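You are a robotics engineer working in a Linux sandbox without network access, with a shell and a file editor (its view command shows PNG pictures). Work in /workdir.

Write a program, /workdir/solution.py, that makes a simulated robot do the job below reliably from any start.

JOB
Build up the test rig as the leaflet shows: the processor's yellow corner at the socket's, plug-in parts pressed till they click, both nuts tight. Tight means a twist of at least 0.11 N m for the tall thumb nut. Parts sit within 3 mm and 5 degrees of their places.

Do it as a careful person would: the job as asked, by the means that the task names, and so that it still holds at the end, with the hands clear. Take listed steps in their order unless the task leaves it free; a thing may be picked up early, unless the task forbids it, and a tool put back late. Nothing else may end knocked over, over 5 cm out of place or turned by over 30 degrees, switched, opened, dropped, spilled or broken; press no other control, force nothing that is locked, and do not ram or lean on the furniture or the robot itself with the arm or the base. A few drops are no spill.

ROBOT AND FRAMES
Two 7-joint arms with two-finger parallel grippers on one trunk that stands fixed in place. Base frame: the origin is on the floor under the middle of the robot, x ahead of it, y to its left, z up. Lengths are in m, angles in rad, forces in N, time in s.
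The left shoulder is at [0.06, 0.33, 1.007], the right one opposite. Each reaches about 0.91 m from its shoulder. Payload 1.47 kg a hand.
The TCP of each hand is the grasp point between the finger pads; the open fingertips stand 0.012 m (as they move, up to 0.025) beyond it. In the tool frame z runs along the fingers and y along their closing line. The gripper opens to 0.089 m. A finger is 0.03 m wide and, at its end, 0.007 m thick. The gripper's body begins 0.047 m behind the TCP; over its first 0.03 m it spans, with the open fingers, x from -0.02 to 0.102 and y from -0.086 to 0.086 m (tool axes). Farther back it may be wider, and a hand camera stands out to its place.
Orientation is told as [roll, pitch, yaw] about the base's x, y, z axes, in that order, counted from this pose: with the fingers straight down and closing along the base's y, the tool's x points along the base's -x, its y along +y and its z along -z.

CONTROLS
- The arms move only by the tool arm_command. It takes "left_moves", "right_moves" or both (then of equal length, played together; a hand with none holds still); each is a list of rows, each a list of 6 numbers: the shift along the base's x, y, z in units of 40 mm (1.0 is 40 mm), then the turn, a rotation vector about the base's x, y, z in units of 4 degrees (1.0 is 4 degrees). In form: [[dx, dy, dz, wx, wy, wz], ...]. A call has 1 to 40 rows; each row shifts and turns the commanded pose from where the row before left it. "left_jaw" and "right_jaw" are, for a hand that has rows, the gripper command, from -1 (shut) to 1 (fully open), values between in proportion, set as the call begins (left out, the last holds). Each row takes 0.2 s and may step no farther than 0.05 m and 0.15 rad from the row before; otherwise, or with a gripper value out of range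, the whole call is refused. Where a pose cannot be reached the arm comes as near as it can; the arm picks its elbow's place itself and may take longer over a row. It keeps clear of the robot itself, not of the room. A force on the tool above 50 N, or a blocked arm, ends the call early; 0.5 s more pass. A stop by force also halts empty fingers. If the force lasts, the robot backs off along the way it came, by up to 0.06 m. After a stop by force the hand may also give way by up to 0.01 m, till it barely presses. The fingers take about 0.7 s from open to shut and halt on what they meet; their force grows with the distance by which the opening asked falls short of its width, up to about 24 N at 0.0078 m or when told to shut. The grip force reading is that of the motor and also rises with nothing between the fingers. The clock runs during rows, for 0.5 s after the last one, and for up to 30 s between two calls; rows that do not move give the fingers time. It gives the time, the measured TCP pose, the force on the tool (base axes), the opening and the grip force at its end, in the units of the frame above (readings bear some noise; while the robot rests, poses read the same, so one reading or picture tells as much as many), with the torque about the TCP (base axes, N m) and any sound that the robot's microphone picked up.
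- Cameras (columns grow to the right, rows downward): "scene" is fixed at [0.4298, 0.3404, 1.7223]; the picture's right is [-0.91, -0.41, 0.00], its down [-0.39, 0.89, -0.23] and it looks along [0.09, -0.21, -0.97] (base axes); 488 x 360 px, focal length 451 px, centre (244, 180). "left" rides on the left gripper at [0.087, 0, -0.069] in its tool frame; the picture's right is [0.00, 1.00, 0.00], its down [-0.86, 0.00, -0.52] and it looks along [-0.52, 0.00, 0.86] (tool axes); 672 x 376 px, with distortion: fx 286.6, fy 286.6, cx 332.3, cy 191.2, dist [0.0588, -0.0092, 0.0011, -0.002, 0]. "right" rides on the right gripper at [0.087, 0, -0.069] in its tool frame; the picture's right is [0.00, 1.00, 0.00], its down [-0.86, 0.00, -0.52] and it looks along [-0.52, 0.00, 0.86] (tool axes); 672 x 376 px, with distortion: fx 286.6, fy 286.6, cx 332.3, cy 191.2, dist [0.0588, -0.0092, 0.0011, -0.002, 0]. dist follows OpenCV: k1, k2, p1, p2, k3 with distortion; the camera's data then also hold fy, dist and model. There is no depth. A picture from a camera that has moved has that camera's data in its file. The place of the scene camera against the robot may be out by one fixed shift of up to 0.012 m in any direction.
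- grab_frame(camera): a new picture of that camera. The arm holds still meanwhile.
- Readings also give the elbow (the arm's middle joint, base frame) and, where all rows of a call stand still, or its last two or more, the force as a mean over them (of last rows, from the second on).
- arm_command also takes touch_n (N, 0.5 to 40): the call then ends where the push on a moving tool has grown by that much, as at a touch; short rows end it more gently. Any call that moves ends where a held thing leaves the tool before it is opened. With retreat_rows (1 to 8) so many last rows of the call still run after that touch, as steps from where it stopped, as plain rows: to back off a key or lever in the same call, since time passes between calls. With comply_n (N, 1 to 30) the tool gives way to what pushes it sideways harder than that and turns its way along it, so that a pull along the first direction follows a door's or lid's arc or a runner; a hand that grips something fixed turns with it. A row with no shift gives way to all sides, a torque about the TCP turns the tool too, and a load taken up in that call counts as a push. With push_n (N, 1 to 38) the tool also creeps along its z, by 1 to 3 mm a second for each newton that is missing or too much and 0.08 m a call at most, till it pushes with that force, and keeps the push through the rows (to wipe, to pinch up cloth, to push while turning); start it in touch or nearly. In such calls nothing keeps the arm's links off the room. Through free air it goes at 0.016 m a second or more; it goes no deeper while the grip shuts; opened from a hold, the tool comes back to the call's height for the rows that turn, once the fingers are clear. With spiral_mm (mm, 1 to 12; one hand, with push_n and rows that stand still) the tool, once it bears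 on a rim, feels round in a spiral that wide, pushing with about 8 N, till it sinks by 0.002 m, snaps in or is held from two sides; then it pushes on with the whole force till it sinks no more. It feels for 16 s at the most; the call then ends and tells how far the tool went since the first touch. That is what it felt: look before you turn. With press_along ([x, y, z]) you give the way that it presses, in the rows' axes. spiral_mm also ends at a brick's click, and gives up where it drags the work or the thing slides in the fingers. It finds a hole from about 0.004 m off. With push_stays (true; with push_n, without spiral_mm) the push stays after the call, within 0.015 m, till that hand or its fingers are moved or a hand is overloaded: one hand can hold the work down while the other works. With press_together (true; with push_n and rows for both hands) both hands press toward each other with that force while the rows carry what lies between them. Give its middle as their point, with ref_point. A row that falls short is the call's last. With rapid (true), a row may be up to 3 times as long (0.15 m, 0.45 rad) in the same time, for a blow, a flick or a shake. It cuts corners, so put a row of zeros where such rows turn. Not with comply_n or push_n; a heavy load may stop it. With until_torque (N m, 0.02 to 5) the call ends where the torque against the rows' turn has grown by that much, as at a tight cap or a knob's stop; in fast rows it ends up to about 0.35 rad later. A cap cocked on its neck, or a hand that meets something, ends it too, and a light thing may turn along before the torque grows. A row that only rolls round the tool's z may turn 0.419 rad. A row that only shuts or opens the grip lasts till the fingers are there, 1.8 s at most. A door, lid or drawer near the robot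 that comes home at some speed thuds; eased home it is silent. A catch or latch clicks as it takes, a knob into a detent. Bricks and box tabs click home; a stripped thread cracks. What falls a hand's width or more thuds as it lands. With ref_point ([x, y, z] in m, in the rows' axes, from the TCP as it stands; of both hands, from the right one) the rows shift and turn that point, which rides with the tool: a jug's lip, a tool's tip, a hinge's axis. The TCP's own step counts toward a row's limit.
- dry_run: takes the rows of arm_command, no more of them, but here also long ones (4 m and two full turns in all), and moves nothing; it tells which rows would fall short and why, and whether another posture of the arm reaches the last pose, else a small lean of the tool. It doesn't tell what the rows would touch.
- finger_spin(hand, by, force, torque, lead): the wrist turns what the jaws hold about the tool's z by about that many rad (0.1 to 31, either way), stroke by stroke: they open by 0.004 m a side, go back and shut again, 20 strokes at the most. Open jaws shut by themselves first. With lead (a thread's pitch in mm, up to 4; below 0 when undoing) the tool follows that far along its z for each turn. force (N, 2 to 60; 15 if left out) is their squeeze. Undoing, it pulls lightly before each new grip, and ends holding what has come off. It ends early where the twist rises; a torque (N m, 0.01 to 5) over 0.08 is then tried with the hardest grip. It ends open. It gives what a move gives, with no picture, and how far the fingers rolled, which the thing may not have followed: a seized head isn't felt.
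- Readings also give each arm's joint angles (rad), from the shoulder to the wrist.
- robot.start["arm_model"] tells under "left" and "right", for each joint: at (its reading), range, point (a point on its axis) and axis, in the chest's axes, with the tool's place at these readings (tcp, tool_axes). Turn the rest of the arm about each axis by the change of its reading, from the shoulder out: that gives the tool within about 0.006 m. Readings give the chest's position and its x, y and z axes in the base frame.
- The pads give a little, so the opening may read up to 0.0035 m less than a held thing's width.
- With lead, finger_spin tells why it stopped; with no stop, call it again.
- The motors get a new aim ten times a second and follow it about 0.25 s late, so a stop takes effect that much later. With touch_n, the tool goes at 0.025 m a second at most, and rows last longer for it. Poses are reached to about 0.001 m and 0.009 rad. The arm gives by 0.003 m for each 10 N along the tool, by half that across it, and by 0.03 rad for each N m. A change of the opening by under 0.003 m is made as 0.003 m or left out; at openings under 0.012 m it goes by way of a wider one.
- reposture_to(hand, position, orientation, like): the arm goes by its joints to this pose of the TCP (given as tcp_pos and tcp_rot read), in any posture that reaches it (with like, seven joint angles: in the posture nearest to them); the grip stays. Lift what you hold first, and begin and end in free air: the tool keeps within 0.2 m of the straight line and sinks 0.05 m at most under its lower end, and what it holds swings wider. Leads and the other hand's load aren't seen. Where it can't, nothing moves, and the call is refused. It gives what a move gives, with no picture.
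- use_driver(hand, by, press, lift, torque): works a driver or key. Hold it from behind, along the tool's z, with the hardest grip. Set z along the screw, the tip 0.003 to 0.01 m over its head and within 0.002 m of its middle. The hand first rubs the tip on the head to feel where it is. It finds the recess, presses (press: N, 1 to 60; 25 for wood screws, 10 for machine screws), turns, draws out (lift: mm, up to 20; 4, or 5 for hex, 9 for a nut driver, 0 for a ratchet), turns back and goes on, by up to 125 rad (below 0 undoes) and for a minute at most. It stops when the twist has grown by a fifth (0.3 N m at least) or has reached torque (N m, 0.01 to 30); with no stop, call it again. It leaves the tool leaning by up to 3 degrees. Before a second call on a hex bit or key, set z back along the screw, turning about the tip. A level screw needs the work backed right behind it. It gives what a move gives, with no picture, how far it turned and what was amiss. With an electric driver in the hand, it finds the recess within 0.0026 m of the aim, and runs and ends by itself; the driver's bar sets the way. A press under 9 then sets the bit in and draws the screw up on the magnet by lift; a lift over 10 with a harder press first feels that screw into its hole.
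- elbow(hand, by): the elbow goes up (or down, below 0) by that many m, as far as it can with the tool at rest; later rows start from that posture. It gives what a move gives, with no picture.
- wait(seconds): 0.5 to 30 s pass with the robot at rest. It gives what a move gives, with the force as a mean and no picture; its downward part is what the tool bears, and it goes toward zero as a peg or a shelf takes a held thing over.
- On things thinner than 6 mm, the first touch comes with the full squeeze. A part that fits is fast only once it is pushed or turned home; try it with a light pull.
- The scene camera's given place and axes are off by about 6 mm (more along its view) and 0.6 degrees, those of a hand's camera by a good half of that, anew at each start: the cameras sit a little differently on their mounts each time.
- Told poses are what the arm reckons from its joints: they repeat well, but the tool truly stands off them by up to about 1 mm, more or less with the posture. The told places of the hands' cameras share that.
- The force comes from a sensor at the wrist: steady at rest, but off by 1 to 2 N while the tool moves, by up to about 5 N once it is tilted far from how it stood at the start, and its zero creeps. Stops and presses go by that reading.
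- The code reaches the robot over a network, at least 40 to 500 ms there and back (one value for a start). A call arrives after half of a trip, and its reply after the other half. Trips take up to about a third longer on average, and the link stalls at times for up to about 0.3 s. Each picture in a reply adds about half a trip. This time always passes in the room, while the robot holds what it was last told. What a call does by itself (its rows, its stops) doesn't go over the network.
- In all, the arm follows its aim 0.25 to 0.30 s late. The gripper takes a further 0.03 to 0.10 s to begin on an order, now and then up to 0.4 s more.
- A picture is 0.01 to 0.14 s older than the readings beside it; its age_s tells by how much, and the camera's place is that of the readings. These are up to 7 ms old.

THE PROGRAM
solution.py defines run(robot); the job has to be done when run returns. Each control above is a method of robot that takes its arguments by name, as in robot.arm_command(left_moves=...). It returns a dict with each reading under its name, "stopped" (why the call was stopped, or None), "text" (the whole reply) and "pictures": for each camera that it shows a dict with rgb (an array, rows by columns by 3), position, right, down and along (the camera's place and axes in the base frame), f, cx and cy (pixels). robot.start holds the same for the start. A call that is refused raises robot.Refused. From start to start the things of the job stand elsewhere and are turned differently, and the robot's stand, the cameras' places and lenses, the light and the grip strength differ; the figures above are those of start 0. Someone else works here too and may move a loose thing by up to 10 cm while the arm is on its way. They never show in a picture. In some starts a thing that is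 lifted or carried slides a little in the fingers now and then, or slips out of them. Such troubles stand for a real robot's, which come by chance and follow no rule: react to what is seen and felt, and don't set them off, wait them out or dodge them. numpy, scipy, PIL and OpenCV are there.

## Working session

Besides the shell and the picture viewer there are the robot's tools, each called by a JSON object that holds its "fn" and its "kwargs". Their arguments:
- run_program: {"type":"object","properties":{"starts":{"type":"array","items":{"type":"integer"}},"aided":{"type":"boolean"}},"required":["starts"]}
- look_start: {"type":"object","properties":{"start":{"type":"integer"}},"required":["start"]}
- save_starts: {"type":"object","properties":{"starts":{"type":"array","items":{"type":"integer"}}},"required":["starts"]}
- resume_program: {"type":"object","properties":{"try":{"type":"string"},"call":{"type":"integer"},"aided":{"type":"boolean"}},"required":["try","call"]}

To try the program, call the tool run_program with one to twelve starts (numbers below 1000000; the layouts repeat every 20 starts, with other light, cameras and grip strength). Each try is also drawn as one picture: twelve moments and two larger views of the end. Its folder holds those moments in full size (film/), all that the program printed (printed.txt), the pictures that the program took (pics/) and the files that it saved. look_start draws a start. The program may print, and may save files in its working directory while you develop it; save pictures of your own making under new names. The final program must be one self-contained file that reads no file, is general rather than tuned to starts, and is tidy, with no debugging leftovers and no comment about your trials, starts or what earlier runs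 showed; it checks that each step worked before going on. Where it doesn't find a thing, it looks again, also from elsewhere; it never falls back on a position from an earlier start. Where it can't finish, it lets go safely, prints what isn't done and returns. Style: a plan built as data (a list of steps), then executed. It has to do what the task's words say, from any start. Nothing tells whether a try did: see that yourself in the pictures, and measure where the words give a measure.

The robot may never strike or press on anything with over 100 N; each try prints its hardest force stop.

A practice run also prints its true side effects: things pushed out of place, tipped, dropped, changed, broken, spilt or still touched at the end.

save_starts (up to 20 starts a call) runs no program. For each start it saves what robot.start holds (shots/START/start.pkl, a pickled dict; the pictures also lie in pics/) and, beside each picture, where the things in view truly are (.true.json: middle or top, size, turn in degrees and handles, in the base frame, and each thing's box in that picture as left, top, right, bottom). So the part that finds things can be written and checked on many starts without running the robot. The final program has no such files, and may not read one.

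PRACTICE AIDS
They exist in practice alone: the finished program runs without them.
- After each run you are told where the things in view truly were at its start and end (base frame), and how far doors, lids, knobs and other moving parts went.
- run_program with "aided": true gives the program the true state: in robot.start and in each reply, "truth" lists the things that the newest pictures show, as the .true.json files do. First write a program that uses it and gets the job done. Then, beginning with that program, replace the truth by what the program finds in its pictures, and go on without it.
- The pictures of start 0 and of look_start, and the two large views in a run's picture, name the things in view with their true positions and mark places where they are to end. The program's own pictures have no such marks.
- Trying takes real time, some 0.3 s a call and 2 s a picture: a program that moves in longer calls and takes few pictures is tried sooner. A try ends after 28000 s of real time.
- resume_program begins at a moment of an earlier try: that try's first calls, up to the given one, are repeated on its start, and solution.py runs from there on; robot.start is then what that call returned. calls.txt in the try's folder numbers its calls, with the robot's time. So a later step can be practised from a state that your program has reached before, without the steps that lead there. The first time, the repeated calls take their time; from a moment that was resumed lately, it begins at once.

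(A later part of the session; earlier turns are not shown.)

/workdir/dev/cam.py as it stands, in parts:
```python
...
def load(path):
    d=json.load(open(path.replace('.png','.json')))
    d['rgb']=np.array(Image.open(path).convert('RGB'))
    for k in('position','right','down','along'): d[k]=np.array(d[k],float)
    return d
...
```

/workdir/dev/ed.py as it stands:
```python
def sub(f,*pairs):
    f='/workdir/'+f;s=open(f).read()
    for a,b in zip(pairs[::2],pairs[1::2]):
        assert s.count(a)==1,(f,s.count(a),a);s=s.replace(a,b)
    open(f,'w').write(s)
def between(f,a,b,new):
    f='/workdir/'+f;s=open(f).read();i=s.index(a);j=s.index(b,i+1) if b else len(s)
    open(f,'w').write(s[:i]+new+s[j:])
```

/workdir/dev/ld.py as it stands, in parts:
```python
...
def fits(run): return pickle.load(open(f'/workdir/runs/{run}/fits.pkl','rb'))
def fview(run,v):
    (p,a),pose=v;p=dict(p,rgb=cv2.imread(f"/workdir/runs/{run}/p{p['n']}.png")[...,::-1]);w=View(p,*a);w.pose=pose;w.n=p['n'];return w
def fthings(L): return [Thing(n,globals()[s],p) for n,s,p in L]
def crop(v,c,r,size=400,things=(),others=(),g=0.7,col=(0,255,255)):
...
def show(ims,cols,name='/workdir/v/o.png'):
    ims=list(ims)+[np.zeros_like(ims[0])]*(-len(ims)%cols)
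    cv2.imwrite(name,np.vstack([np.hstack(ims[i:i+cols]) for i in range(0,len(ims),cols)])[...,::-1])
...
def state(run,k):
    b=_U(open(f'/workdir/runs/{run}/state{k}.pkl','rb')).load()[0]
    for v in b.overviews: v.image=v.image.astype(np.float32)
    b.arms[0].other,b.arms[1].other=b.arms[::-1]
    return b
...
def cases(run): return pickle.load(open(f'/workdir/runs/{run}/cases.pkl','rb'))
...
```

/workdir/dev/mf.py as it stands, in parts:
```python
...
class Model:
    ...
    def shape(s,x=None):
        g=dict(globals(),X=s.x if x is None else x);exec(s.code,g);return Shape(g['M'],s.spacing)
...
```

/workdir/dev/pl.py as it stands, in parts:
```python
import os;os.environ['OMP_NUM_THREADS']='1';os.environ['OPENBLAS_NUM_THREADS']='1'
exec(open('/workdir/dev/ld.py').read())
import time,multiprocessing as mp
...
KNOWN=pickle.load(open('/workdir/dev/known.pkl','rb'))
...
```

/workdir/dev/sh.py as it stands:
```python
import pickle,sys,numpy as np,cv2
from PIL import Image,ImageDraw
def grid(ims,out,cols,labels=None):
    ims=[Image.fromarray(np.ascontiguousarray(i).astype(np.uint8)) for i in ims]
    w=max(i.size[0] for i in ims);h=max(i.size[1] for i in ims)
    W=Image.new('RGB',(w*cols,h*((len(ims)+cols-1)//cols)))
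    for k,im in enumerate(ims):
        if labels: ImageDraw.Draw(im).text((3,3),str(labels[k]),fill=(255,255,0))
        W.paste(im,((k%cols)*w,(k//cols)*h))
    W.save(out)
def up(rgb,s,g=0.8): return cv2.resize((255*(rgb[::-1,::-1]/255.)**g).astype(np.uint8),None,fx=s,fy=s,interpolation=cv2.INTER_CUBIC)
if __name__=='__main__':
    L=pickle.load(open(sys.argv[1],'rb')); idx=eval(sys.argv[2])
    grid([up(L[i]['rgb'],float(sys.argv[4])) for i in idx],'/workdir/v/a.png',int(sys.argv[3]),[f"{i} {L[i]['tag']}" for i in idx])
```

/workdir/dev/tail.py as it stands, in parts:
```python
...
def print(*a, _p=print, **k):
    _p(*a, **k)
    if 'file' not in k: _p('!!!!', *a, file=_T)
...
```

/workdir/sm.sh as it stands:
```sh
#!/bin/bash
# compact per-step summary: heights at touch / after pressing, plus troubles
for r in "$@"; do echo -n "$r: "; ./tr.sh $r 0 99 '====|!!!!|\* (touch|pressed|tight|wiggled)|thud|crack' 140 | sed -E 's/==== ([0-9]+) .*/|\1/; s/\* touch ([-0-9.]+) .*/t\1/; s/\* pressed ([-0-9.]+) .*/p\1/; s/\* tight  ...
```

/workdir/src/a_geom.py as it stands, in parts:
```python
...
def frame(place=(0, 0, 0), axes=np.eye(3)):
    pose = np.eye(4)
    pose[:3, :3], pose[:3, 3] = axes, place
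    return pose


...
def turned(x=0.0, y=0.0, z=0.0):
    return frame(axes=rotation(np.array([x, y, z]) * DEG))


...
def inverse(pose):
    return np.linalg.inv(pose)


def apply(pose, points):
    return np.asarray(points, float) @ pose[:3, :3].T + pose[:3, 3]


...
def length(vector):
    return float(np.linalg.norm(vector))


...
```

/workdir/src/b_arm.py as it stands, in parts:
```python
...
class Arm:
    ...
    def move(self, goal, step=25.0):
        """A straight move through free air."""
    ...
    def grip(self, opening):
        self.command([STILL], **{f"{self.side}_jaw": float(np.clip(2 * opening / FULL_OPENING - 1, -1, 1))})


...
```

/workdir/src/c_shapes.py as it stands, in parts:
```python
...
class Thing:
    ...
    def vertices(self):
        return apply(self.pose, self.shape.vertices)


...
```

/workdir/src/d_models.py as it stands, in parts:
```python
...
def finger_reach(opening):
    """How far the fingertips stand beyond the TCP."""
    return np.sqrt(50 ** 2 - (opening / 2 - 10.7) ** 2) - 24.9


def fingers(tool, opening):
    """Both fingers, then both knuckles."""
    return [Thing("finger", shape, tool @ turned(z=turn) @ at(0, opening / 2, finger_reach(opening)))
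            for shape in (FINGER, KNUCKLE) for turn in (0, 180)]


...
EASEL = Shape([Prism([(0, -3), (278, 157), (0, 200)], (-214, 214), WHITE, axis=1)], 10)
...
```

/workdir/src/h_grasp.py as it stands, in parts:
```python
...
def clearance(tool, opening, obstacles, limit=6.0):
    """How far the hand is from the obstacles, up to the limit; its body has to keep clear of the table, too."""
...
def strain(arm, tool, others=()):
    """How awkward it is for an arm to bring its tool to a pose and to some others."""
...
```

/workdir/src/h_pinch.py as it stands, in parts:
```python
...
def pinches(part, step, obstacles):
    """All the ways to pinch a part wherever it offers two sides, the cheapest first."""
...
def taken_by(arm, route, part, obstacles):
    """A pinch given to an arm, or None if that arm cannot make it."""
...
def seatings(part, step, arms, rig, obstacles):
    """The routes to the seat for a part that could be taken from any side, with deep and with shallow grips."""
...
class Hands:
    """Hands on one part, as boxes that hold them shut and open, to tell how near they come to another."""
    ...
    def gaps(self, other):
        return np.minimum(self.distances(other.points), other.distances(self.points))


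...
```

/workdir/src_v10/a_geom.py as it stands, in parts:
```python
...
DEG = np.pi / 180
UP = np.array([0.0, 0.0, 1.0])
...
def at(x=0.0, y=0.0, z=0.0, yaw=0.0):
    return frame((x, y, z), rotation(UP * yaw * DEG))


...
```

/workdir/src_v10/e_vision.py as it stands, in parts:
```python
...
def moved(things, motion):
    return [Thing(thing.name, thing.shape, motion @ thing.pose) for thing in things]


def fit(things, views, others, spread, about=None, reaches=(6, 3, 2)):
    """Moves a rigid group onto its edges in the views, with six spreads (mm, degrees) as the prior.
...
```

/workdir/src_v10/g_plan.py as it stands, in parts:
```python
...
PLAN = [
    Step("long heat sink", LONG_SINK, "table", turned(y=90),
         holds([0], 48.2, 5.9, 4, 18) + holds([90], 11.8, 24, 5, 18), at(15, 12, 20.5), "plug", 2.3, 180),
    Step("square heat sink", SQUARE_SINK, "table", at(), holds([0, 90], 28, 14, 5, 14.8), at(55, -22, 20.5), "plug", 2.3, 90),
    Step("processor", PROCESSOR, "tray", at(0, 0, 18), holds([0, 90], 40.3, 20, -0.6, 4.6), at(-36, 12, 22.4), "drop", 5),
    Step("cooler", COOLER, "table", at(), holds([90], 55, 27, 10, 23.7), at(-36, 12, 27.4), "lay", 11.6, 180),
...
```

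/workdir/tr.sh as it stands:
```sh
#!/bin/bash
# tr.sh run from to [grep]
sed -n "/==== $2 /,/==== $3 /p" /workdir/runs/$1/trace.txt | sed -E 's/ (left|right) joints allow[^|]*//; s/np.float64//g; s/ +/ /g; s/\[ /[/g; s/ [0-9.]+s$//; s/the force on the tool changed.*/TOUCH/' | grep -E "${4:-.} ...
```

View /workdir/v/o.png

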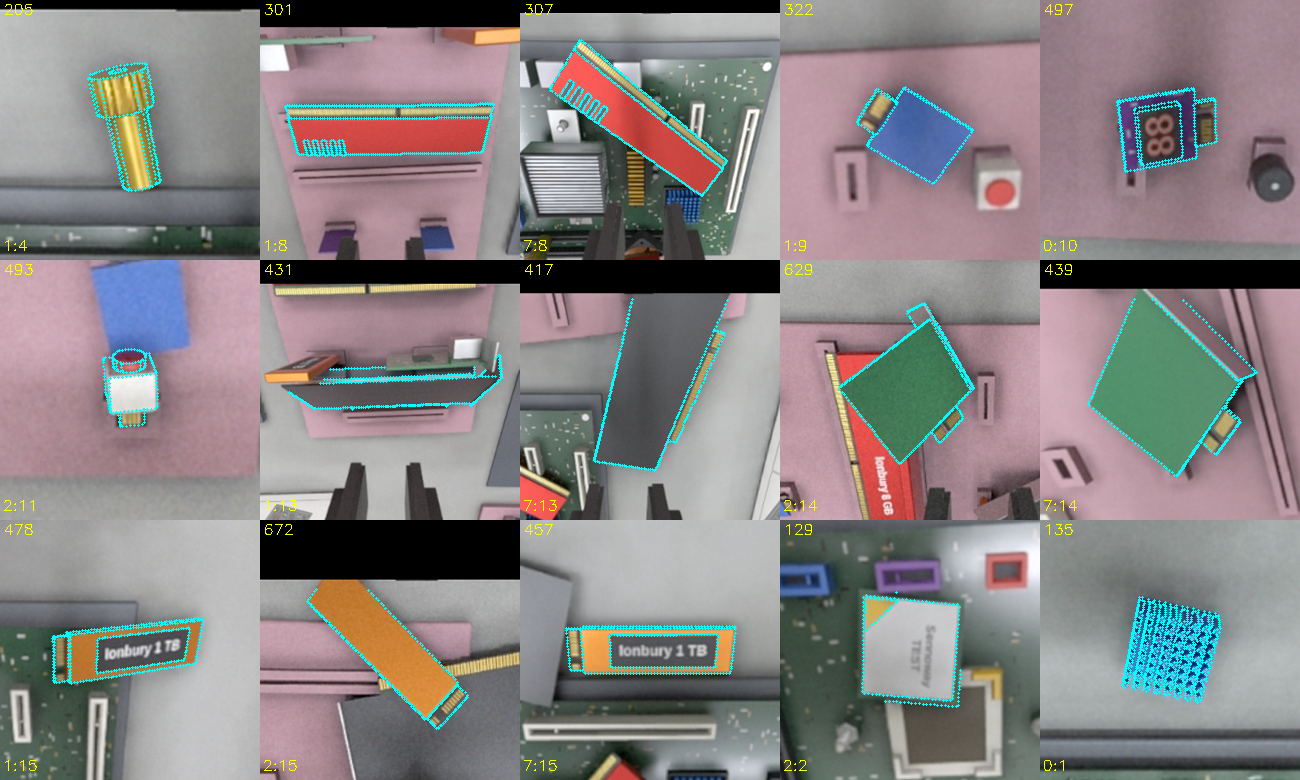

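```bash
cd /workdir/dev && cat > x2.py <<'EOF'
exec(open('/workdir/dev/pl.py').read().split("if __name__")[0])
b=state('010_start18',0)
K=b.arms[0].kinematics;print(K.limits.T);print(K.points,K.axes,K.zero)
a=sys.argv[1]
run='011_start'+a.split(':')[0];c=[c for c in cases(run) if c['step']==int(a.split(':')[1])][0]
k=c['step'];st=PLAN[k];O=fthings(c['things']);b.easel=Thing('easel',EASEL,at(O[0].pose[0,3]+245,O[0].pose[1,3],740));O=O+[b.easel];part=Thing(st.name,st.shape,KNOWN[run,k][1]);rig=O[0];arms=b.arms
print(rig.pose[:3,3])
P=pinches(part,st,O[:-1]);S=seatings(part,st,arms,rig,O)
H=Hands(S)
for r in P:
    g=H.gaps(Hands([r]))
    if g.max()>1.5:
        j=g.argmax();t=taken_by(S[j].arm.other,r,part,O)
        if t: break
giving,taking=t,S[j];print(giving.grip,taking.grip,giving.arm.side)
toward_giver = np.array([0, giving.arm.outward, 0])
along, across = taking.grip[:3, 2], np.cross(taking.grip[:3, 2], giving.grip[:3, 2] + 0.01 * taking.grip[:3, 0])
across = across / length(across)
for tilt in (20, 45, 70, 90):
    down = np.sin(tilt * DEG) * toward_giver - np.cos(tilt * DEG) * UP
    ahead = np.cross(UP, toward_giver)
    attitude = np.c_[down, -ahead, np.cross(ahead, down)] @ np.c_[along, across, np.cross(along, across)].T
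    for x, roll, yaw in ((430, 0, 0), (430, 35, 0), (430, -35, 0)):
        pose = at(x, 0, MEETING_HEIGHT, yaw) @ turned(y=roll) @ frame(axes=attitude) @ at(*-part.shape.middle)
        print(tilt,roll,[((pose@r.grip)[:3,2],round(clearance(pose@r.grip,r.opening,[b.easel],30)),round(strain(r.arm,pose@r.grip),2),round(strain(r.arm,pose@r.grip@at(z=-90)),2)) for r in (giving,taking)])
EOF
python x2.py 2:15
```

```text
[[-3.05 -2.02 -3.05 -0.05 -3.05 -1.66 -3.05]
 [ 3.05  2.06  3.05  3.16  3.05  3.11  3.05]]
[[  59.87  330.02 1006.9 ]
 [  59.87  330.02 1006.9 ]
 [   4.91  233.5  1278.  ]
 [  54.6   243.42 1291.7 ]
 [ 387.76  348.36 1255.7 ]
 [ 387.76  348.36 1255.7 ]
 [ 458.75  375.88 1158.7 ]] [[ 0.    0.   -1.  ]
 [-0.87  0.49  0.  ]
 [ 0.19  0.33 -0.93]
 [-0.26  0.92  0.28]
 [-0.89 -0.34  0.31]
 [-0.36  0.93  0.  ]
 [-0.   -0.    1.  ]] [-1.05 -0.39  0.82  2.17  0.29  1.25  2.77]
[459.43  66.24 740.  ]
[[ 0.64  0.23 -0.74 18.29]
 [-0.15  0.97  0.17 -4.35]
 [ 0.76  0.    0.65 16.1 ]
 [ 0.    0.    0.    1.  ]] [[-0.   -1.    0.    0.  ]
 [-1.    0.    0.    0.  ]
 [ 0.    0.   -1.   99.39]
 [ 0.    0.    0.    1.  ]] right
20 0 [(array([-0.01, -0.49,  0.87]), -1, np.float64(0.41), inf), (array([ 0.  , -0.34, -0.94]), 30, np.float64(0.05), np.float64(0.06))]
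20 35 [(array([ 0.49, -0.49,  0.72]), 8, np.float64(0.13), np.float64(0.25)), (array([-0.54, -0.34, -0.77]), 30, np.float64(0.09), inf)]
20 -35 [(array([-0.51, -0.49,  0.71]), 10, inf, inf), (array([ 0.54, -0.34, -0.77]), 30, np.float64(0.1), np.float64(0.09))]
45 0 [(array([-0.01, -0.07,  1.  ]), -16, inf, inf), (array([ 0.  , -0.71, -0.71]), 30, np.float64(0.07), np.float64(0.06))]
45 35 [(array([ 0.56, -0.07,  0.82]), -4, np.float64(0.12), np.float64(0.13)), (array([-0.41, -0.71, -0.58]), 30, np.float64(0.05), np.float64(0.06))]
45 -35 [(array([-0.58, -0.07,  0.81]), -2, np.float64(0.5), inf), (array([ 0.41, -0.71, -0.58]), 30, np.float64(0.12), np.float64(0.14))]
70 0 [(array([-0.01,  0.36,  0.93]), -32, np.float64(0.21), np.float64(0.25)), (array([ 0.  , -0.94, -0.34]), 30, np.float64(0.08), np.float64(0.08))]
70 35 [(array([0.53, 0.36, 0.77]), -17, np.float64(0.6), np.float64(0.24)), (array([-0.2 , -0.94, -0.28]), 30, np.float64(0.07), np.float64(0.06))]
70 -35 [(array([-0.54,  0.36,  0.76]), -14, np.float64(0.15), np.float64(0.17)), (array([ 0.2 , -0.94, -0.28]), 30, np.float64(0.11), np.float64(0.12))]
90 0 [(array([-0.01,  0.65,  0.76]), -11, np.float64(0.1), np.float64(0.1)), (array([ 0., -1., -0.]), 30, np.float64(0.09), np.float64(0.09))]
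90 35 [(array([0.43, 0.65, 0.62]), 0, np.float64(0.16), np.float64(0.14)), (array([-0., -1., -0.]), 30, np.float64(0.09), np.float64(0.09))]
90 -35 [(array([-0.44,  0.65,  0.61]), 3, np.float64(0.09), np.float64(0.1)), (array([ 0., -1., -0.]), 30, np.float64(0.09), np.float64(0.09))]
```

```bash
cd /workdir/dev && python - <<'EOF'
exec(open('ed.py').read())
sub('src/h_pinch.py',"np.c_[down, -ahead, np.cross(ahead, down)]","np.c_[down, ahead, np.cross(down, ahead)]")
EOF
timeout 570 python pl.py 0:0 1:4 0:4 0:5 1:8 7:8 0:9 1:9 2:9 7:9 0:10 1:10 7:10 2:11 7:11 1:12 7:12 1:13 2:13 7:13 0:14 2:14 7:14 1:15 2:15 7:15
```

```text
0:0  z  7 tilt  90 | direct - | n928 pinch - | s120 hand 4.1r w48.2 sl24 0.7 | 0 3 0 6 10
0:4  z 15 tilt  83 | direct - | n842 pinch - | s48 hand 6.0r w12.5 sl0 2.4 | 0 6 0 6 0
1:4  z  7 tilt  83 | direct - | n800 pinch - | s48 hand - None | 0 4 0 7 11
0:5  z 13 tilt 105 | direct - | n1261 pinch - | s48 hand 5.6r w12.3 sl0 2.4 | 0 3 0 4 0
1:8  z 16 tilt 102 | direct - | n661 pinch - | s60 hand 5.7l w34.2 sl12 1.4 | 0 3 0 1 1
7:8  z 37 tilt  71 | direct - | n768 pinch - | s60 hand 5.1l w34.1 sl22 1.0 | 0 2 0 2 0
0:9  z 11 tilt  95 | direct - | n326 pinch - | s60 hand 6.6l w23.7g sl12 2.4 | 0 2 0 1 4
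1:9  z  9 tilt  91 | direct - | n73 pinch - | s48 hand - None | 0 1 0 2 1
2:9  z 12 tilt 100 | direct - | n338 pinch - | s60 hand 6.8l w23.7g sl0 2.3 | 0 2 0 1 1
7:9  z  3 tilt  91 | direct - | n848 pinch - | s48 hand 6.8l w23.8g sl0 2.2 | 0 2 0 1 1
0:10 z 15 tilt  74 | direct - | n897 pinch 10.2l w25.6g sl24 | s60 hand - None | 0 2 0 1 16
1:10 z 22 tilt  90 | direct - | n738 pinch - | s60 hand 11.5l w1.7g sl15 1.9 | 0 3 0 2 14
7:10 z  2 tilt  90 | direct - | n843 pinch - | s60 hand 6.8l w25.7g sl0 2.0 | 0 2 0 1 2
2:11 z 17 tilt  84 | direct - | n861 pinch - | s72 hand 9.8l w13.9 sl8 4.8 | 0 1 0 2 9
7:11 z 20 tilt 180 | direct - | n1324 pinch - | s72 hand 7.4l w4.0 sl0 2.1 | 0 2 0 3 4
1:12 z 15 tilt  92 | direct - | n382 pinch - | s96 hand 7.7l w2.5 sl22 2.6 | 0 2 0 4 2
7:12 z  7 tilt  88 | direct - | n1133 pinch - | s96 hand 8.5l w10.2 sl0 2.9 | 0 2 0 4 17
1:13 z 33 tilt  38 | direct - | n10 pinch - | s60 hand - None | 1 0 0 1 0
2:13 z 25 tilt  59 | direct - | n839 pinch 6.9l w14.0 sl24 | s50 hand 3.9l w14.0 sl12 1.0 | 0 2 0 1 0
7:13 z 16 tilt  82 | direct - | n918 pinch - | s26 hand 10.2r w56.5 sl49 0.5 | 0 2 0 1 6
0:14 z 27 tilt  88 | direct - | n693 pinch - | s38 hand 4.9l w62.5 sl12 2.1 | 0 2 0 1 2
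2:14 z 38 tilt  90 | direct - | n630 pinch - | s48 hand 8.9r w44.0 sl24 1.4 | 0 1 0 1 7
7:14 z 15 tilt  96 | direct - | n1101 pinch - | s40 hand 5.0l w51.7 sl6 1.8 | 0 4 0 1 2
1:15 z 19 tilt 115 | direct - | n587 pinch - | s50 hand 4.4l w21.5 sl12 0.9 | 0 2 0 1 1
2:15 z 16 tilt 107 | direct - | n951 pinch - | s60 hand 3.2l w22.0 sl0 0.5 | 0 3 0 1 0
7:15 z  3 tilt  90 | direct - | n0 pinch - | s38 hand - None | 0 1 0 1 0
```

```bash
cd /workdir/dev && cat > x.py <<'EOF'
import os;os.environ['OMP_NUM_THREADS']='1';os.environ['OPENBLAS_NUM_THREADS']='1'
exec(open('/workdir/dev/ld.py').read())
import multiprocessing as mp
cv2.setNumThreads(1)
def job(run):
    F=fits(run);out={}
    for f in F:
        if f['who']!='track' or f['things'][0][0]!='rig': continue
        (p,a),pose=f['views'][0];tool=a[0]
        O=fthings(f['others'])
        held=[t for t in O if length(apply(inverse(tool),t.middle))<90 and t.vertices[:,2].min()>760 and any(t.name==s.name for s in PLAN)]
        if not held: continue
        h=held[0];v=fview(run,f['views'][0]);R=moved(fthings(f['things']),f['motion'])
        about=tool@at(0,0,finger_reach(a[1])-6)
        s=fit([h],[v],R+[o for o in O if o is not h],(2,0.3,2,0.5,5,0.5),about,reaches=(8,4,2))
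        d=apply(inverse(tool)@s.motion@h.pose,(0,0,0))-apply(inverse(tool)@h.pose,(0,0,0))
        out.setdefault([x.name for x in PLAN].index(h.name),[]).append((d[0],d[2],s.change[4]/DEG,s.quality,s.count))
    return run,out
with mp.Pool(2) as P: R=P.map(job,[f'010_start{k}' for k in (4,6,9,10,12,13,14,15,16,17,19)]+['009_start3'],1)
pickle.dump(R,open('/tmp/inh.pkl','wb'))
for k in range(16):
    print(k,' | '.join('%.1f %.1f %.0f q%.1f'%tuple(np.median(o[k],0)[:4]) if k in o else '-' for r,o in R), 'n',[int(np.median(o[k],0)[4]) for r,o in R if k in o][:1])
EOF
timeout 570 python x.py
```

```text
0 - | -0.4 -0.1 -0 q1.0 | 0.0 0.1 -0 q0.9 | -0.3 -0.3 -0 q1.0 | -0.6 0.6 -0 q1.0 | -0.8 0.4 -0 q1.0 | -0.1 -0.0 -0 q1.0 | 0.1 0.1 0 q1.0 | 0.0 0.4 -0 q1.0 | 0.3 -0.5 -0 q0.9 | -0.4 0.3 -0 q0.9 | 0.3 -0.0 -0 q1.0 n [242]
1 - | 0.3 0.2 0 q0.7 | -0.4 0.1 -0 q0.4 | 0.5 0.2 -0 q0.7 | 0.3 -0.2 -0 q0.8 | -0.4 3.7 8 q0.4 | 0.1 -0.5 0 q0.6 | 0.7 -0.0 0 q0.7 | -0.3 0.3 0 q0.7 | -0.5 0.5 -0 q0.7 | -0.5 0.3 -0 q0.7 | -0.8 2.6 -0 q0.7 n [710]
2 - | -0.5 -0.2 -1 q0.8 | -1.5 1.1 -2 q0.7 | -0.5 0.1 -1 q0.7 | -0.2 -0.2 -1 q0.8 | -0.4 0.5 -1 q0.7 | 0.1 -0.2 -1 q0.8 | 0.3 -0.4 -1 q0.8 | -0.2 -0.3 -1 q0.8 | 0.3 -0.1 -1 q0.8 | -0.2 -0.2 -1 q0.8 | -0.6 -0.1 -1 q0.7 n [238]
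3 - | 0.1 -0.6 0 q0.7 | 0.3 -0.4 0 q0.8 | 0.8 -0.4 0 q0.8 | - | 0.2 -0.2 0 q0.8 | 0.8 -0.3 1 q0.7 | 0.5 -0.3 0 q0.8 | 0.5 -0.1 0 q0.7 | 0.3 -0.6 0 q0.7 | 1.0 -0.5 0 q0.8 | -0.1 -0.2 0 q0.7 n [513]
4 - | -0.7 1.2 3 q0.8 | -2.0 2.5 2 q0.8 | - | - | -0.9 2.1 3 q0.8 | -1.2 1.9 2 q0.9 | -0.0 0.8 3 q0.7 | -0.8 1.7 2 q0.8 | -0.2 1.2 3 q0.8 | -2.0 2.4 2 q0.8 | -0.5 1.2 2 q0.8 n [111]
5 - | -1.0 1.7 2 q0.7 | -1.8 2.2 2 q0.9 | - | - | -0.9 1.7 2 q0.8 | -1.6 3.1 2 q0.8 | -0.7 1.4 3 q0.7 | -0.4 0.7 1 q0.7 | -0.4 0.8 2 q0.7 | -1.9 2.3 2 q0.7 | -0.1 0.6 2 q0.7 n [110]
6 - | -1.0 0.7 -1 q0.9 | -3.5 2.1 -2 q0.8 | - | - | -1.7 1.6 -2 q0.9 | -1.7 1.1 -1 q0.9 | -1.2 1.1 -2 q0.8 | -2.7 2.4 -3 q0.8 | -0.1 0.4 -1 q0.9 | -2.4 1.7 -1 q0.9 | -3.0 2.2 -2 q0.8 n [275]
7 - | 0.3 -0.6 0 q0.8 | -0.2 -0.4 -0 q0.9 | - | - | -0.3 -0.1 -0 q0.9 | -0.4 -0.6 -0 q0.9 | -0.7 -0.3 -0 q0.8 | -0.1 -0.3 -0 q0.9 | -0.2 -1.2 0 q0.9 | -1.7 -0.0 -1 q0.9 | 0.4 -0.1 1 q0.8 n [218]
8 - | -1.2 -0.2 -1 q0.9 | 0.1 -0.8 -0 q0.9 | - | - | - | 0.2 -0.3 0 q0.8 | -0.3 -0.4 -0 q0.9 | 0.4 -1.0 -0 q0.9 | 0.1 -0.3 -0 q0.8 | -0.5 -0.1 -1 q0.9 | 0.4 -0.2 1 q0.8 n [153]
9 - | -1.5 0.5 -2 q0.6 | -0.2 0.3 -4 q0.6 | - | - | - | -0.1 0.0 -1 q0.5 | -2.1 -1.3 -7 q0.5 | -1.8 -1.1 -3 q0.4 | -1.0 0.3 -4 q0.6 | -1.8 -0.1 -6 q0.6 | -1.8 -1.9 -6 q0.5 n [119]
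10 - | 0.3 -0.2 2 q0.5 | 0.0 0.0 1 q0.5 | - | - | - | 0.0 -0.1 -0 q0.6 | 0.8 -0.1 2 q0.6 | -0.0 0.2 -0 q0.5 | 0.1 0.1 1 q0.6 | -0.7 0.3 -0 q0.7 | -2.6 0.8 -4 q0.5 n [92]
11 - | -2.0 0.3 -7 q0.3 | 0.2 -0.2 -3 q0.2 | - | - | - | 0.2 -0.4 1 q0.3 | -0.1 -0.4 -2 q0.4 | -1.0 -0.4 -3 q0.3 | 0.1 -0.3 1 q0.2 | -1.9 0.3 -6 q0.3 | 0.7 -0.5 1 q0.4 n [93]
12 - | -1.4 1.6 3 q0.6 | -2.2 2.8 1 q0.7 | - | - | - | -1.6 2.3 2 q0.8 | -0.4 2.3 4 q0.7 | -1.3 2.1 4 q0.7 | -0.9 1.6 4 q0.7 | -0.6 1.1 3 q0.5 | -0.9 0.6 2 q0.5 n [59]
13 - | 2.1 -0.9 2 q0.7 | 3.4 -3.0 2 q0.8 | - | - | - | 1.6 -6.6 1 q0.9 | 5.8 -3.9 4 q0.8 | 7.5 -5.1 5 q0.8 | 0.6 -1.3 1 q0.7 | -1.4 0.7 -1 q0.9 | 1.5 -6.4 -0 q0.8 n [177]
14 - | 0.1 0.7 1 q0.9 | 2.3 0.7 3 q0.8 | - | - | - | 2.4 0.2 6 q0.9 | 0.1 1.4 1 q0.9 | -0.5 -0.7 0 q0.6 | 0.2 1.5 1 q0.9 | -0.8 -0.6 -1 q0.8 | - n [88]
15 - | - | -0.7 0.2 -1 q0.7 | - | - | - | -0.0 -0.0 0 q0.9 | 0.2 -0.9 -1 q0.8 | -1.2 -0.2 -1 q0.5 | - | -1.0 0.6 -0 q0.8 | - n [82]
```

```bash
cd /workdir && ./sm.sh 009_start3 010_start13 010_start10 010_start12 010_start4 010_start6 010_start9; python - <<'EOF'
import pickle,numpy as np
np.set_printoptions(suppress=True,precision=1,linewidth=200)
R=dict(pickle.load(open('/tmp/inh.pkl','rb')))
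for r,k in (('010_start13',1),('009_start3',1),('009_start3',10),('009_start3',13)): print(r,k,np.array(R[r][k]).tolist().__repr__()[:0],np.array(R[r][k])[:,:4].ravel())
EOF
./tr.sh 010_start13 1 2 . 170 | tail -22; ./tr.sh 010_start13 8 9 . 200 | tail -12
```

```text
009_start3: |0 t0.2 p-1.3 |1 t2.5 p0.8 |2 t3.6 |3 t0.2 |4 t4.2 n-1.7 |5 t4.9 n1.5 |6 t2.8 p-0.1 |7 t0.3 p-1.1 |8 t-0.1 p-1.4 |9 t7.5 p-0.1 |10 t0.5 p-0.5 |11 t7.9 p-0.1 |12 t4.3 p-1.1 |13 t2.2 p0.8 |14 !!!! network card: stopped in row 5 (left hand): the held thing left the tool !!!! DROPPED [517.6 309.2 879.7] !!!! not done: network card 
010_start13: |0 t0.4 p-1.0 |1 t4.0 p2.3 |2 t3.8 |3 t0.1 |4 t7.6 n-1.5 |5 t4.2 n0.6 |6 !!!! fan: the fan is not where it was t1.1 p0.2 |7 t1.4 p0.4 |8 heard: thud !!!! second memory module: stopped (left hand): the held thing left the tool !!!! DROPPED [525.1 256.5 868.3] !!!! not done: second memory module 
010_start10: |0 t0.2 p-1.0 |1 t0.3 p-1.0 |2 t3.6 |3 t-0.1 |4 !!!! first thumb nut: stopped in row 5 (right hand): the held thing left the tool !!!! DROPPED [355.1 -248.5 865.0] !!!! not done: first thumb nut 
010_start12: |0 t0.1 p-0.8 |1 t2.1 p-1.1 |2 t5.0 |3 !!!! cooler: stopped in row 5 (right hand): the held thing left the tool !!!! DROPPED [624.8 -185.7 848.0] !!!! not done: cooler 
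010_start4: |0 heard: thud !!!! long heat sink: stopped (left hand): the held thing left the tool !!!! DROPPED [607.7 82.5 859.4 ] !!!! not done: long heat sink 
010_start6: |0 t0.3 p-0.9 |1 t0.2 p-0.8 |2 !!!! processor: the processor did not come up as planned t3.7 |3 t-0.8 |4 t3.0 n-2.4 |5 t5.5 n-0.0 |6 t1.0 p-0.4 |7 t0.2 p-1.2 |8 t0.0 p-0.9 |9 t7.2 p-0.7 |10 t3.6 p-0.7 |11 t5.7 p-0.9 |12 t0.8 p-0.6 |13 t2.6 p1.0 |14 t5.1 p-0.4 |15 !!!! flash drive: the flash drive is not in its place !!!! not done: flash drive 
010_start9: |0 t0.3 p-0.5 |1 t0.4 p-0.8 |2 t2.9 |3 t-0.3 |4 t4.1 n1.4 |5 t8.2 n-0.9 |6 t3.6 p-0.3 |7 t0.7 p-0.2 |8 t3.2 p-0.8 |9 t5.9 p-0.2 |10 t-0.0 p-1.0 |11 t7.5 p-0.3 |12 t0.2 p-1.1 |13 t1.6 p0.0 |14 t1.0 p-0.2 |15 t0.5 p-0.7 
010_start13 1  [-0.3  3.7  8.2  0.4 -0.4  3.6  8.   0.4 -0.7  3.8  7.8  0.4]
009_start3 1  [-0.7  2.5 -0.3  0.7 -0.8  2.6 -0.4  0.7 -0.9  2.6 -0.4  0.7]
009_start3 10  [-1.9  0.9 -2.1  0.8 -2.6  0.7 -4.2  0.5 -3.4  0.8 -6.2  0.5]
009_start3 13  [ 1.3 -6.4 -0.1  0.8  1.5 -7.  -0.1  0.8  2.6 -6.1  0.9  0.9]
 fit#44 track rig q0.93 n2703 [0.36 -0.27 -0.4 -0.07 -0.03 -0.01]
100 179s arm_ r [570.3 92.6 817.6] F [0. -0.2 0. ] w 28.1 
101 pic right ([0.57, 0.092, 0.792], 180.0, 0)
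 fit#45 track rig q0.89 n2280 [-0.05 0.2 -0.44 -0.12 0.01 0.02]
102 182s arm_ r [570.3 93.4 803.4] F [0. 0.1 -0.3] w 28.1 
103 pic right ([0.57, 0.093, 0.777], 180.0, 0)
 fit#46 track rig q0.87 n2211 [-0.19 -0. -0.18 -0.15 0.01 -0.01]
104 183s arm_ r {'touch_n': 3.0} [570.1 93.2 797. ] F [0.1 0.1 0. ] w 28.1 
 * aimed [-0.01 0.38 6.46]
105 185s arm_ r {'touch_n': 2.5} [570.3 93.6 794.6] F [0. 0. 0.3] w 28.1 stopped in row 4 (right hand): TOUCH
 * touch 4.06 [0. 0. 0.3]
106 190s arm_ r {'push_n': 8, 'spiral_mm': 3} [569. 92.2 795. ] F [1.1 0.9 0.2] w 28.1 the right tool went since the first touch: [-0.001, -0.0011, 0.0004] | stopped in r
 * spiral 4.46
107 193s arm_ r {'push_n': 20} [569.1 92.6 793. ] F [-0.1 -0.7 20.7] w 28.1 heard: snap
108 194s arm_ r {'push_n': 1.5} [569.4 92.8 792.9] F [2.5 2.2 0.8] w 28.1 
 * pressed 2.36 [-0.22 -0.02 2.37]
109 195s arm_ r {'right_jaw': -0.19} [567.8 91.3 790.7] F [0. 0.1 0.1] w 36.0 
110 197s arm_ r [568.2 91.6 836.6] F [-0.2 -0.1 0. ] w 36.0 
111 pic right ([0.57, 0.093, 0.767], 180.0, 0)
 fit#47 track rig q0.86 n3395 [0.12 -0.33 -0.28 -0.1 -0.05 0.07]
 fit#48 install square heat sink q0.75 n861 [-0.1 -0.48 -1.16 -0.2 0.1 -0.27]
==== 2 processor (call 111)
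!!!! second memory module: stopped (left hand): the held thing left the tool; the commanded pose is now the measured one
!!!! DROPPED [525.17 256.57 868.35]
306 pic left ([0.514, 0.289, 0.757], 176.0, 90) ([0.484, 0.054, 0.778], -90.0, 0)
307 748s repo l [407.1 259.6 1036.4] F [2.6 0.3 1.2] w 0.0 
308 pic left ([0.514, 0.289, 0.757], 175.0, 90) ([0.484, 0.054, 0.778], -90.0, 0)
309 750s repo l [526.2 258.9 1035.9] F [2.6 0.2 1.2] w 0.0 
310 pic left ([0.514, 0.289, 0.757], 175.0, 90) ([0.484, 0.054, 0.778], -90.0, 0)
!!!! not done: second memory module
311 752s repo l [329.3 480.4 1000.3] F [0.3 0.5 0. ] w 0.0 
312 755s repo r [477.9 100.8 1036.5] F [0.3 -0.1 -1.3] w 24.9 
313 pic right ([0.514, 0.289, 0.757], 175.0, 90) ([0.484, 0.054, 0.778], -90.0, 0)
!!!! cpu 73
```

```bash
cd /workdir && grep -h " fing " runs/010_start9/trace.txt runs/010_start6/trace.txt | sed -E 's/ +/ /g' | cut -c1-520 | head -5; for r in 010_start9 010_start6 010_start14 010_start15 010_start16; do grep -h " install " runs/$r/trace.txt | awk '{$1="";$2="";print}' | sed -E 's/ +/ /g; s/ [0-9.]+s$//' | sed -n '3,6p' | tr '\n' ' '; echo; done; ./tr.sh 010_start9 14 15 'jaw|lifted' 140
```

```text
184 397s fing l {'by': 31, 'force': 15, 'torque': 0.15, 'lead': 0.7} [382.8 124.5 822.1] F [0.6 0.1 0.2] w 28.1 fingers rolled: 19.722 | strokes: 7
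185 475s fing l {'by': 31, 'force': 15, 'torque': 0.15, 'lead': 0.7} [382.5 124.8 820.8] F [ 0.7 -0.2 0.4] w 28.1 fingers rolled: 18.204 | strokes: 8 | stopped: the twist at the wrist rose to the torque asked for
211 583s fing r {'by': 31, 'force': 15, 'torque': 0.15, 'lead': 0.7} [380.7 40.2 821.1] F [0.4 0.1 0. ] w 28.1 fingers rolled: 20.595 | strokes: 7
212 660s fing r {'by': 31, 'force': 15, 'torque': 0.15, 'lead': 0.7} [380.7 40.6 818.1] F [ 0.5 0.1 -0.1] w 28.1 fingers rolled: 17.75 | strokes: 8 | stopped: the twist at the wrist rose to the torque asked for
216 485s fing r {'by': 31, 'force': 15, 'torque': 0.15, 'lead': 0.7} [563.9 -28.6 820.7] F [ 0.2 0.4 -0.4] w 28.1 fingers rolled: 20.071 | strokes: 7
 processor q0.93 n287 [-0.12 0.32 0.21 1.01 -1.79 -0.06]  cooler q0.76 n639 [0.1 0.57 0.41 0.22 0.11 0.14]  first thumb nut q0.90 n132 [ 0.48 0.36 -1.32 -0.29 -0.47 -0.63]  second thumb nut q0.87 n140 [-0.34 0.65 -0.93 1.18 0.81 1.35] 
 processor q0.96 n277 [ 0.14 -0.49 -0.22 -0.75 0.85 -0.3 ]  cooler q0.73 n637 [ 0.09 -0.15 0.2 0.05 0.09 -0.2 ]  first thumb nut q0.88 n144 [ 0.02 -0.17 -0.23 0.25 0.01 -0.15]  second thumb nut q0.90 n147 [ 0.04 0.19 -0.77 -0.91 0.12 -1.33] 
 processor q0.96 n282 [-0. -0.04 0.1 -0.06 1.11 0.57]  cooler q0.78 n639 [-0.07 0.05 0.62 0.57 0.18 0.02]  first thumb nut q0.90 n147 [-0.13 0.49 -0.95 0.47 0.28 -0.08]  second thumb nut q0.89 n142 [-1.21 0.13 -2.48 0.07 -1.39 -0.31] 
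 processor q0.97 n280 [ 0.11 0.12 0.18 -0.45 1.15 0.03]  cooler q0.73 n638 [-0. 0.59 0.34 0.26 -0.07 0.14]  first thumb nut q0.90 n135 [-0.72 0.66 -1.84 0.23 0.99 -0.27]  second thumb nut q0.86 n139 [-0.76 0.76 -1.85 -0.19 0.9 0.91] 
 processor q0.94 n282 [ 0.25 0.12 0.14 1. -2.27 -0.11]  cooler q0.76 n640 [ 0.17 0.28 0.41 0.18 -0.03 0.39]  first thumb nut q0.88 n150 [-0.02 0.06 -0.35 0.54 -0.28 0.01]  second thumb nut q0.89 n148 [-0.15 -0.33 -1.24 0.41 -0.25 -0.6 ] 
427 1029s arm_ l {'left_jaw': -0.62} [513.4 318.1 875.4] F [0.6 -0.1 0.8] w 16.5 
434 1039s arm_ l {'left_jaw': -1.0} [514.2 317.7 791.3] F [0.4 0. 0.6] w 2.6 
 * lifted [0.3 -0.1 -0.5]
451 1068s arm_ l {'left_jaw': -0.76} [477.1 112.3 804.1] F [0.7 0.1 1.1] w 10.9 
```

```bash
cd /workdir/dev && cat > x.py <<'EOF'
import os;os.environ['OMP_NUM_THREADS']='1';os.environ['OPENBLAS_NUM_THREADS']='1'
exec(open('/workdir/dev/ld.py').read())
ims=[]
for run in ('011_start0','011_start2'):
  for c in cases(run):
    if len(c['air'])<4: continue
    st=PLAN[c['step']];line=f"{run[9:]}:{c['step']:<2}"
    for A in (c['air'][:2],c['air'][2:]):
        V=[fview(run,a[0]) for a in A];tool,op=A[0][1:]
        part=Thing('p',st.shape,tool@c['in_tool']);F=fingers(tool,op)
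        about=tool@at(z=finger_reach(op)-6)
        s=fit([*F[:2],part],V,F[2:],(2,2,2,0.3,0.3,0.3),about,reaches=(8,4,2));s.move([*F,part])
        s1=fit(F[:2],V,[part,*F[2:]],(1,1,1,0.1,0.1,0.1),s.motion@about,reaches=(3,2));s1.move([*F,part])
        s2=fit([part],V,F,(3,0.3,3,1,8,1),s1.motion@s.motion@about,reaches=(6,3,2))
        line+=f" | all{s.change[:3].round(1)} fin q{s1.quality:.2f}{s1.change[:3].round(1)} part q{s2.quality:.2f} {s2.change[[0,2]].round(1)} {s2.change[4]/DEG:.1f}"
        if run=='011_start0' and A is not c['air'] and c['step'] in (0,4,9,12,14): s2.move([part]);ims+=[crop(v,part.middle,45,260,[part,*F[:2]],F[2:]) for v in V[:1]]
    print(line)
show(ims,5)
EOF
timeout 570 python x.py | sed -E 's/ +/ /g'
```

```text
0:0 | all[-0.8 -1. -0.2] fin q0.72[0. 0.9 0.1] part q0.66 [-0.3 -0.1] 0.4 | all[ 0.4 1. -1. ] fin q0.65[-0.2 -1.1 0.3] part q0.65 [ 0.1 -0.1] 0.4
0:1 | all[-0.1 1.1 0.1] fin q0.78[ 0.3 -0. 0.1] part q0.75 [-0.8 4. ] 4.8 | all[-0.3 -0.9 0.1] fin q0.77[-0.2 0. 0. ] part q0.78 [0.6 4.4] -2.5
0:2 | all[-0.1 1.1 -0.1] fin q0.69[-0.1 -0. 0.1] part q0.81 [ 1.1 -0.6] 2.1 | all[ 0.1 -1.1 -0.2] fin q0.72[0.1 0. 0. ] part q0.78 [-0. -2.1] -4.7
0:3 | all[-0.2 0.6 -0.1] fin q0.78[-0. 0.1 0.2] part q0.63 [ 0.1 -0.4] -0.2 | all[-0.3 -0.6 0.1] fin q0.79[ 0.5 -0. 0.2] part q0.61 [-1.1 -0.4] 0.0
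0:4 | all[ 0.2 1.4 -0. ] fin q0.73[-0. 0. 0.2] part q0.74 [ 0. -0.5] 0.1 | all[ 0.1 -1.1 -0.1] fin q0.73[-0.2 0.1 0.2] part q0.75 [ 0.9 -0.6] -1.4
0:6 | all[-0.2 0.7 0.8] fin q0.73[ 0.1 0.7 -0.3] part q0.77 [-0.1 0.5] 0.2 | all[-1.2 -0.6 0.7] fin q0.74[ 1.3 -0.5 -0.2] part q0.78 [-1.4 0.3] 0.1
0:7 | all[0.1 0.5 1.4] fin q0.93[ 0.2 0.1 -0.1] part q0.67 [-0.5 0.1] -0.5 | all[-0.1 -0.8 0.9] fin q0.88[ 0.2 -0.2 -0.2] part q0.66 [-0.3 0.2] -0.3
0:9 | all[0.6 0.4 1. ] fin q0.74[0. 0. 0.1] part q0.61 [ 0. -0.7] -0.5 | all[-1.2 -0.2 1.4] fin q0.74[ 0.1 -0.1 0.1] part q0.61 [-0.1 -1.2] -1.0
0:10 | all[0.7 0.6 0.9] fin q0.73[-0. 0.2 0. ] part q0.52 [ 0.4 -1.5] -1.1 | all[-0.7 -0.6 0.8] fin q0.78[ 0. -0.3 -0.1] part q0.51 [-0.4 0.1] 1.5
0:11 | all[0.4 0.5 0.6] fin q0.72[ 0.2 0.1 -0. ] part q0.69 [-1.2 0.2] 2.1 | all[ 0.2 -0.6 0.7] fin q0.73[ 0.2 -0.1 -0.1] part q0.71 [-0.7 0.4] -0.5
0:12 | all[1.1 0.9 0.2] fin q0.63[0. 0.1 0. ] part q0.48 [0.6 0.1] -4.1 | all[-0.3 -1.1 0.2] fin q0.64[ 0. -0.1 0. ] part q0.59 [0.4 1.9] -3.1
0:13 | all[-0. 1.2 1. ] fin q0.89[0.1 0.3 0.2] part q0.60 [-0.3 -0.5] 0.1 | all[-0.2 -1.3 0.9] fin q0.81[ 0.1 0. -0.1] part q0.64 [-0.1 0.5] 0.4
0:14 | all[0.1 0.9 0.3] fin q0.85[0.2 0.2 0.5] part q0.60 [-0.3 -1.2] -0.2 | all[-0.7 -0.2 1.5] fin q0.84[ 0.9 -0.2 -0.2] part q0.54 [-1.4 0.2] -0.9
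0:15 | all[1. 0.5 1.1] fin q0.74[-0. 0.1 -0. ] part q0.61 [ 0.2 -1.4] -0.2 | all[-0.4 -0.5 1. ] fin q0.79[-0. -0. 0.] part q0.48 [0. 2.8] 0.0
2:1 | all[0.4 0.1 0.2] fin q0.75[-0.3 -0. -0.1] part q0.71 [0.2 0. ] 1.6 | all[ 1.5 -0.1 -0.1] fin q0.72[-1.1 0. -0. ] part q0.73 [ 1.4 -0. ] -1.8
2:2 | all[0.6 0.4 0.1] fin q0.71[-0.1 -0.2 -0.1] part q0.64 [0.4 0.2] 2.2 | all[-0.8 0.4 0.2] fin q0.79[ 0. -0. 0.] part q0.68 [ 0.5 -0.9] -2.6
2:3 | all[0.6 0.3 0.1] fin q0.83[ 0. -0.1 0. ] part q0.52 [-0.1 -0.1] -0.0 | all[-0.9 0.1 0.4] fin q0.83[0. 0. 0.1] part q0.51 [-0.2 -0.1] -0.0
2:4 | all[-0.1 0.6 -0.5] fin q0.72[-0.1 -0. 0.2] part q0.72 [ 0.1 -0.9] 0.2 | all[ 0.7 -0.4 -0.1] fin q0.73[-0.1 0. 0.2] part q0.74 [ 0.5 -0.9] -0.9
2:6 | all[ 0.5 -0.1 -0.3] fin q0.80[ 0.1 -0.3 0.2] part q0.76 [-0.1 -0.5] 0.0 | all[-0.9 -0. -0.2] fin q0.80[0.2 0.3 0.1] part q0.73 [-0.3 -0.4] 0.2
2:7 | all[-0.9 0.2 0.3] fin q0.91[ 0.4 0.1 -0.1] part q0.71 [-0.7 0.1] -0.2 | all[ 0.1 -0.1 0.1] fin q0.90[ 0.4 -0.2 -0.2] part q0.71 [-0.7 -0.1] -0.4
2:9 | all[-0.3 0.1 0.3] fin q0.74[0. 0. 0.] part q0.62 [ 0.5 -0.5] -2.6 | all[0.6 0. 0.4] fin q0.76[-0. -0.1 -0.1] part q0.55 [-0. 0.2] 0.4
2:10 | all[-0.5 -0. 0.5] fin q0.72[ 0. 0. -0.] part q0.54 [-0.2 -1.4] 0.5 | all[0. 0.3 1.1] fin q0.76[ 0. -0.1 -0. ] part q0.47 [-0.2 -2.2] 0.5
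2:11 | all[-0. 0.1 0.1] fin q0.73[ 0. 0.1 -0.1] part q0.66 [-0.3 0.6] 1.3 | all[ 0.1 -0.3 0.2] fin q0.74[-0. -0. -0.] part q0.69 [0.1 1.1] -0.9
2:12 | all[-0.4 0.8 -0.1] fin q0.66[ 0. 0. -0.] part q0.58 [-0.3 1.8] -2.5 | all[ 0.4 -0.8 0.1] fin q0.67[ 0. -0.1 0. ] part q0.58 [-0.6 1.8] -0.2
2:13 | all[-0.6 -0.2 0.9] fin q0.93[ 0.4 0. -0. ] part q0.68 [-0.7 -0. ] 0.0 | all[ 0.1 -0. 1. ] fin q0.82[ 0.5 0.1 -0.3] part q0.69 [-0.8 0.6] 0.3
2:14 | all[-0.6 0. 0.6] fin q0.91[ 0.1 0.3 -0.1] part q0.63 [-0. 1.2] 0.1 | all[0.1 0.3 0.7] fin q0.94[0.1 0. 0.2] part q0.64 [-0.3 0.6] -0.5
2:15 | all[-0.1 0.1 -0.4] fin q0.80[ 0.1 0. -0. ] part q0.55 [-0.3 -0.2] 0.0 | all[-0.4 0.2 0.6] fin q0.79[ 0.2 -0.1 -0. ] part q0.71 [-0.3 -2.4] 0.1
```

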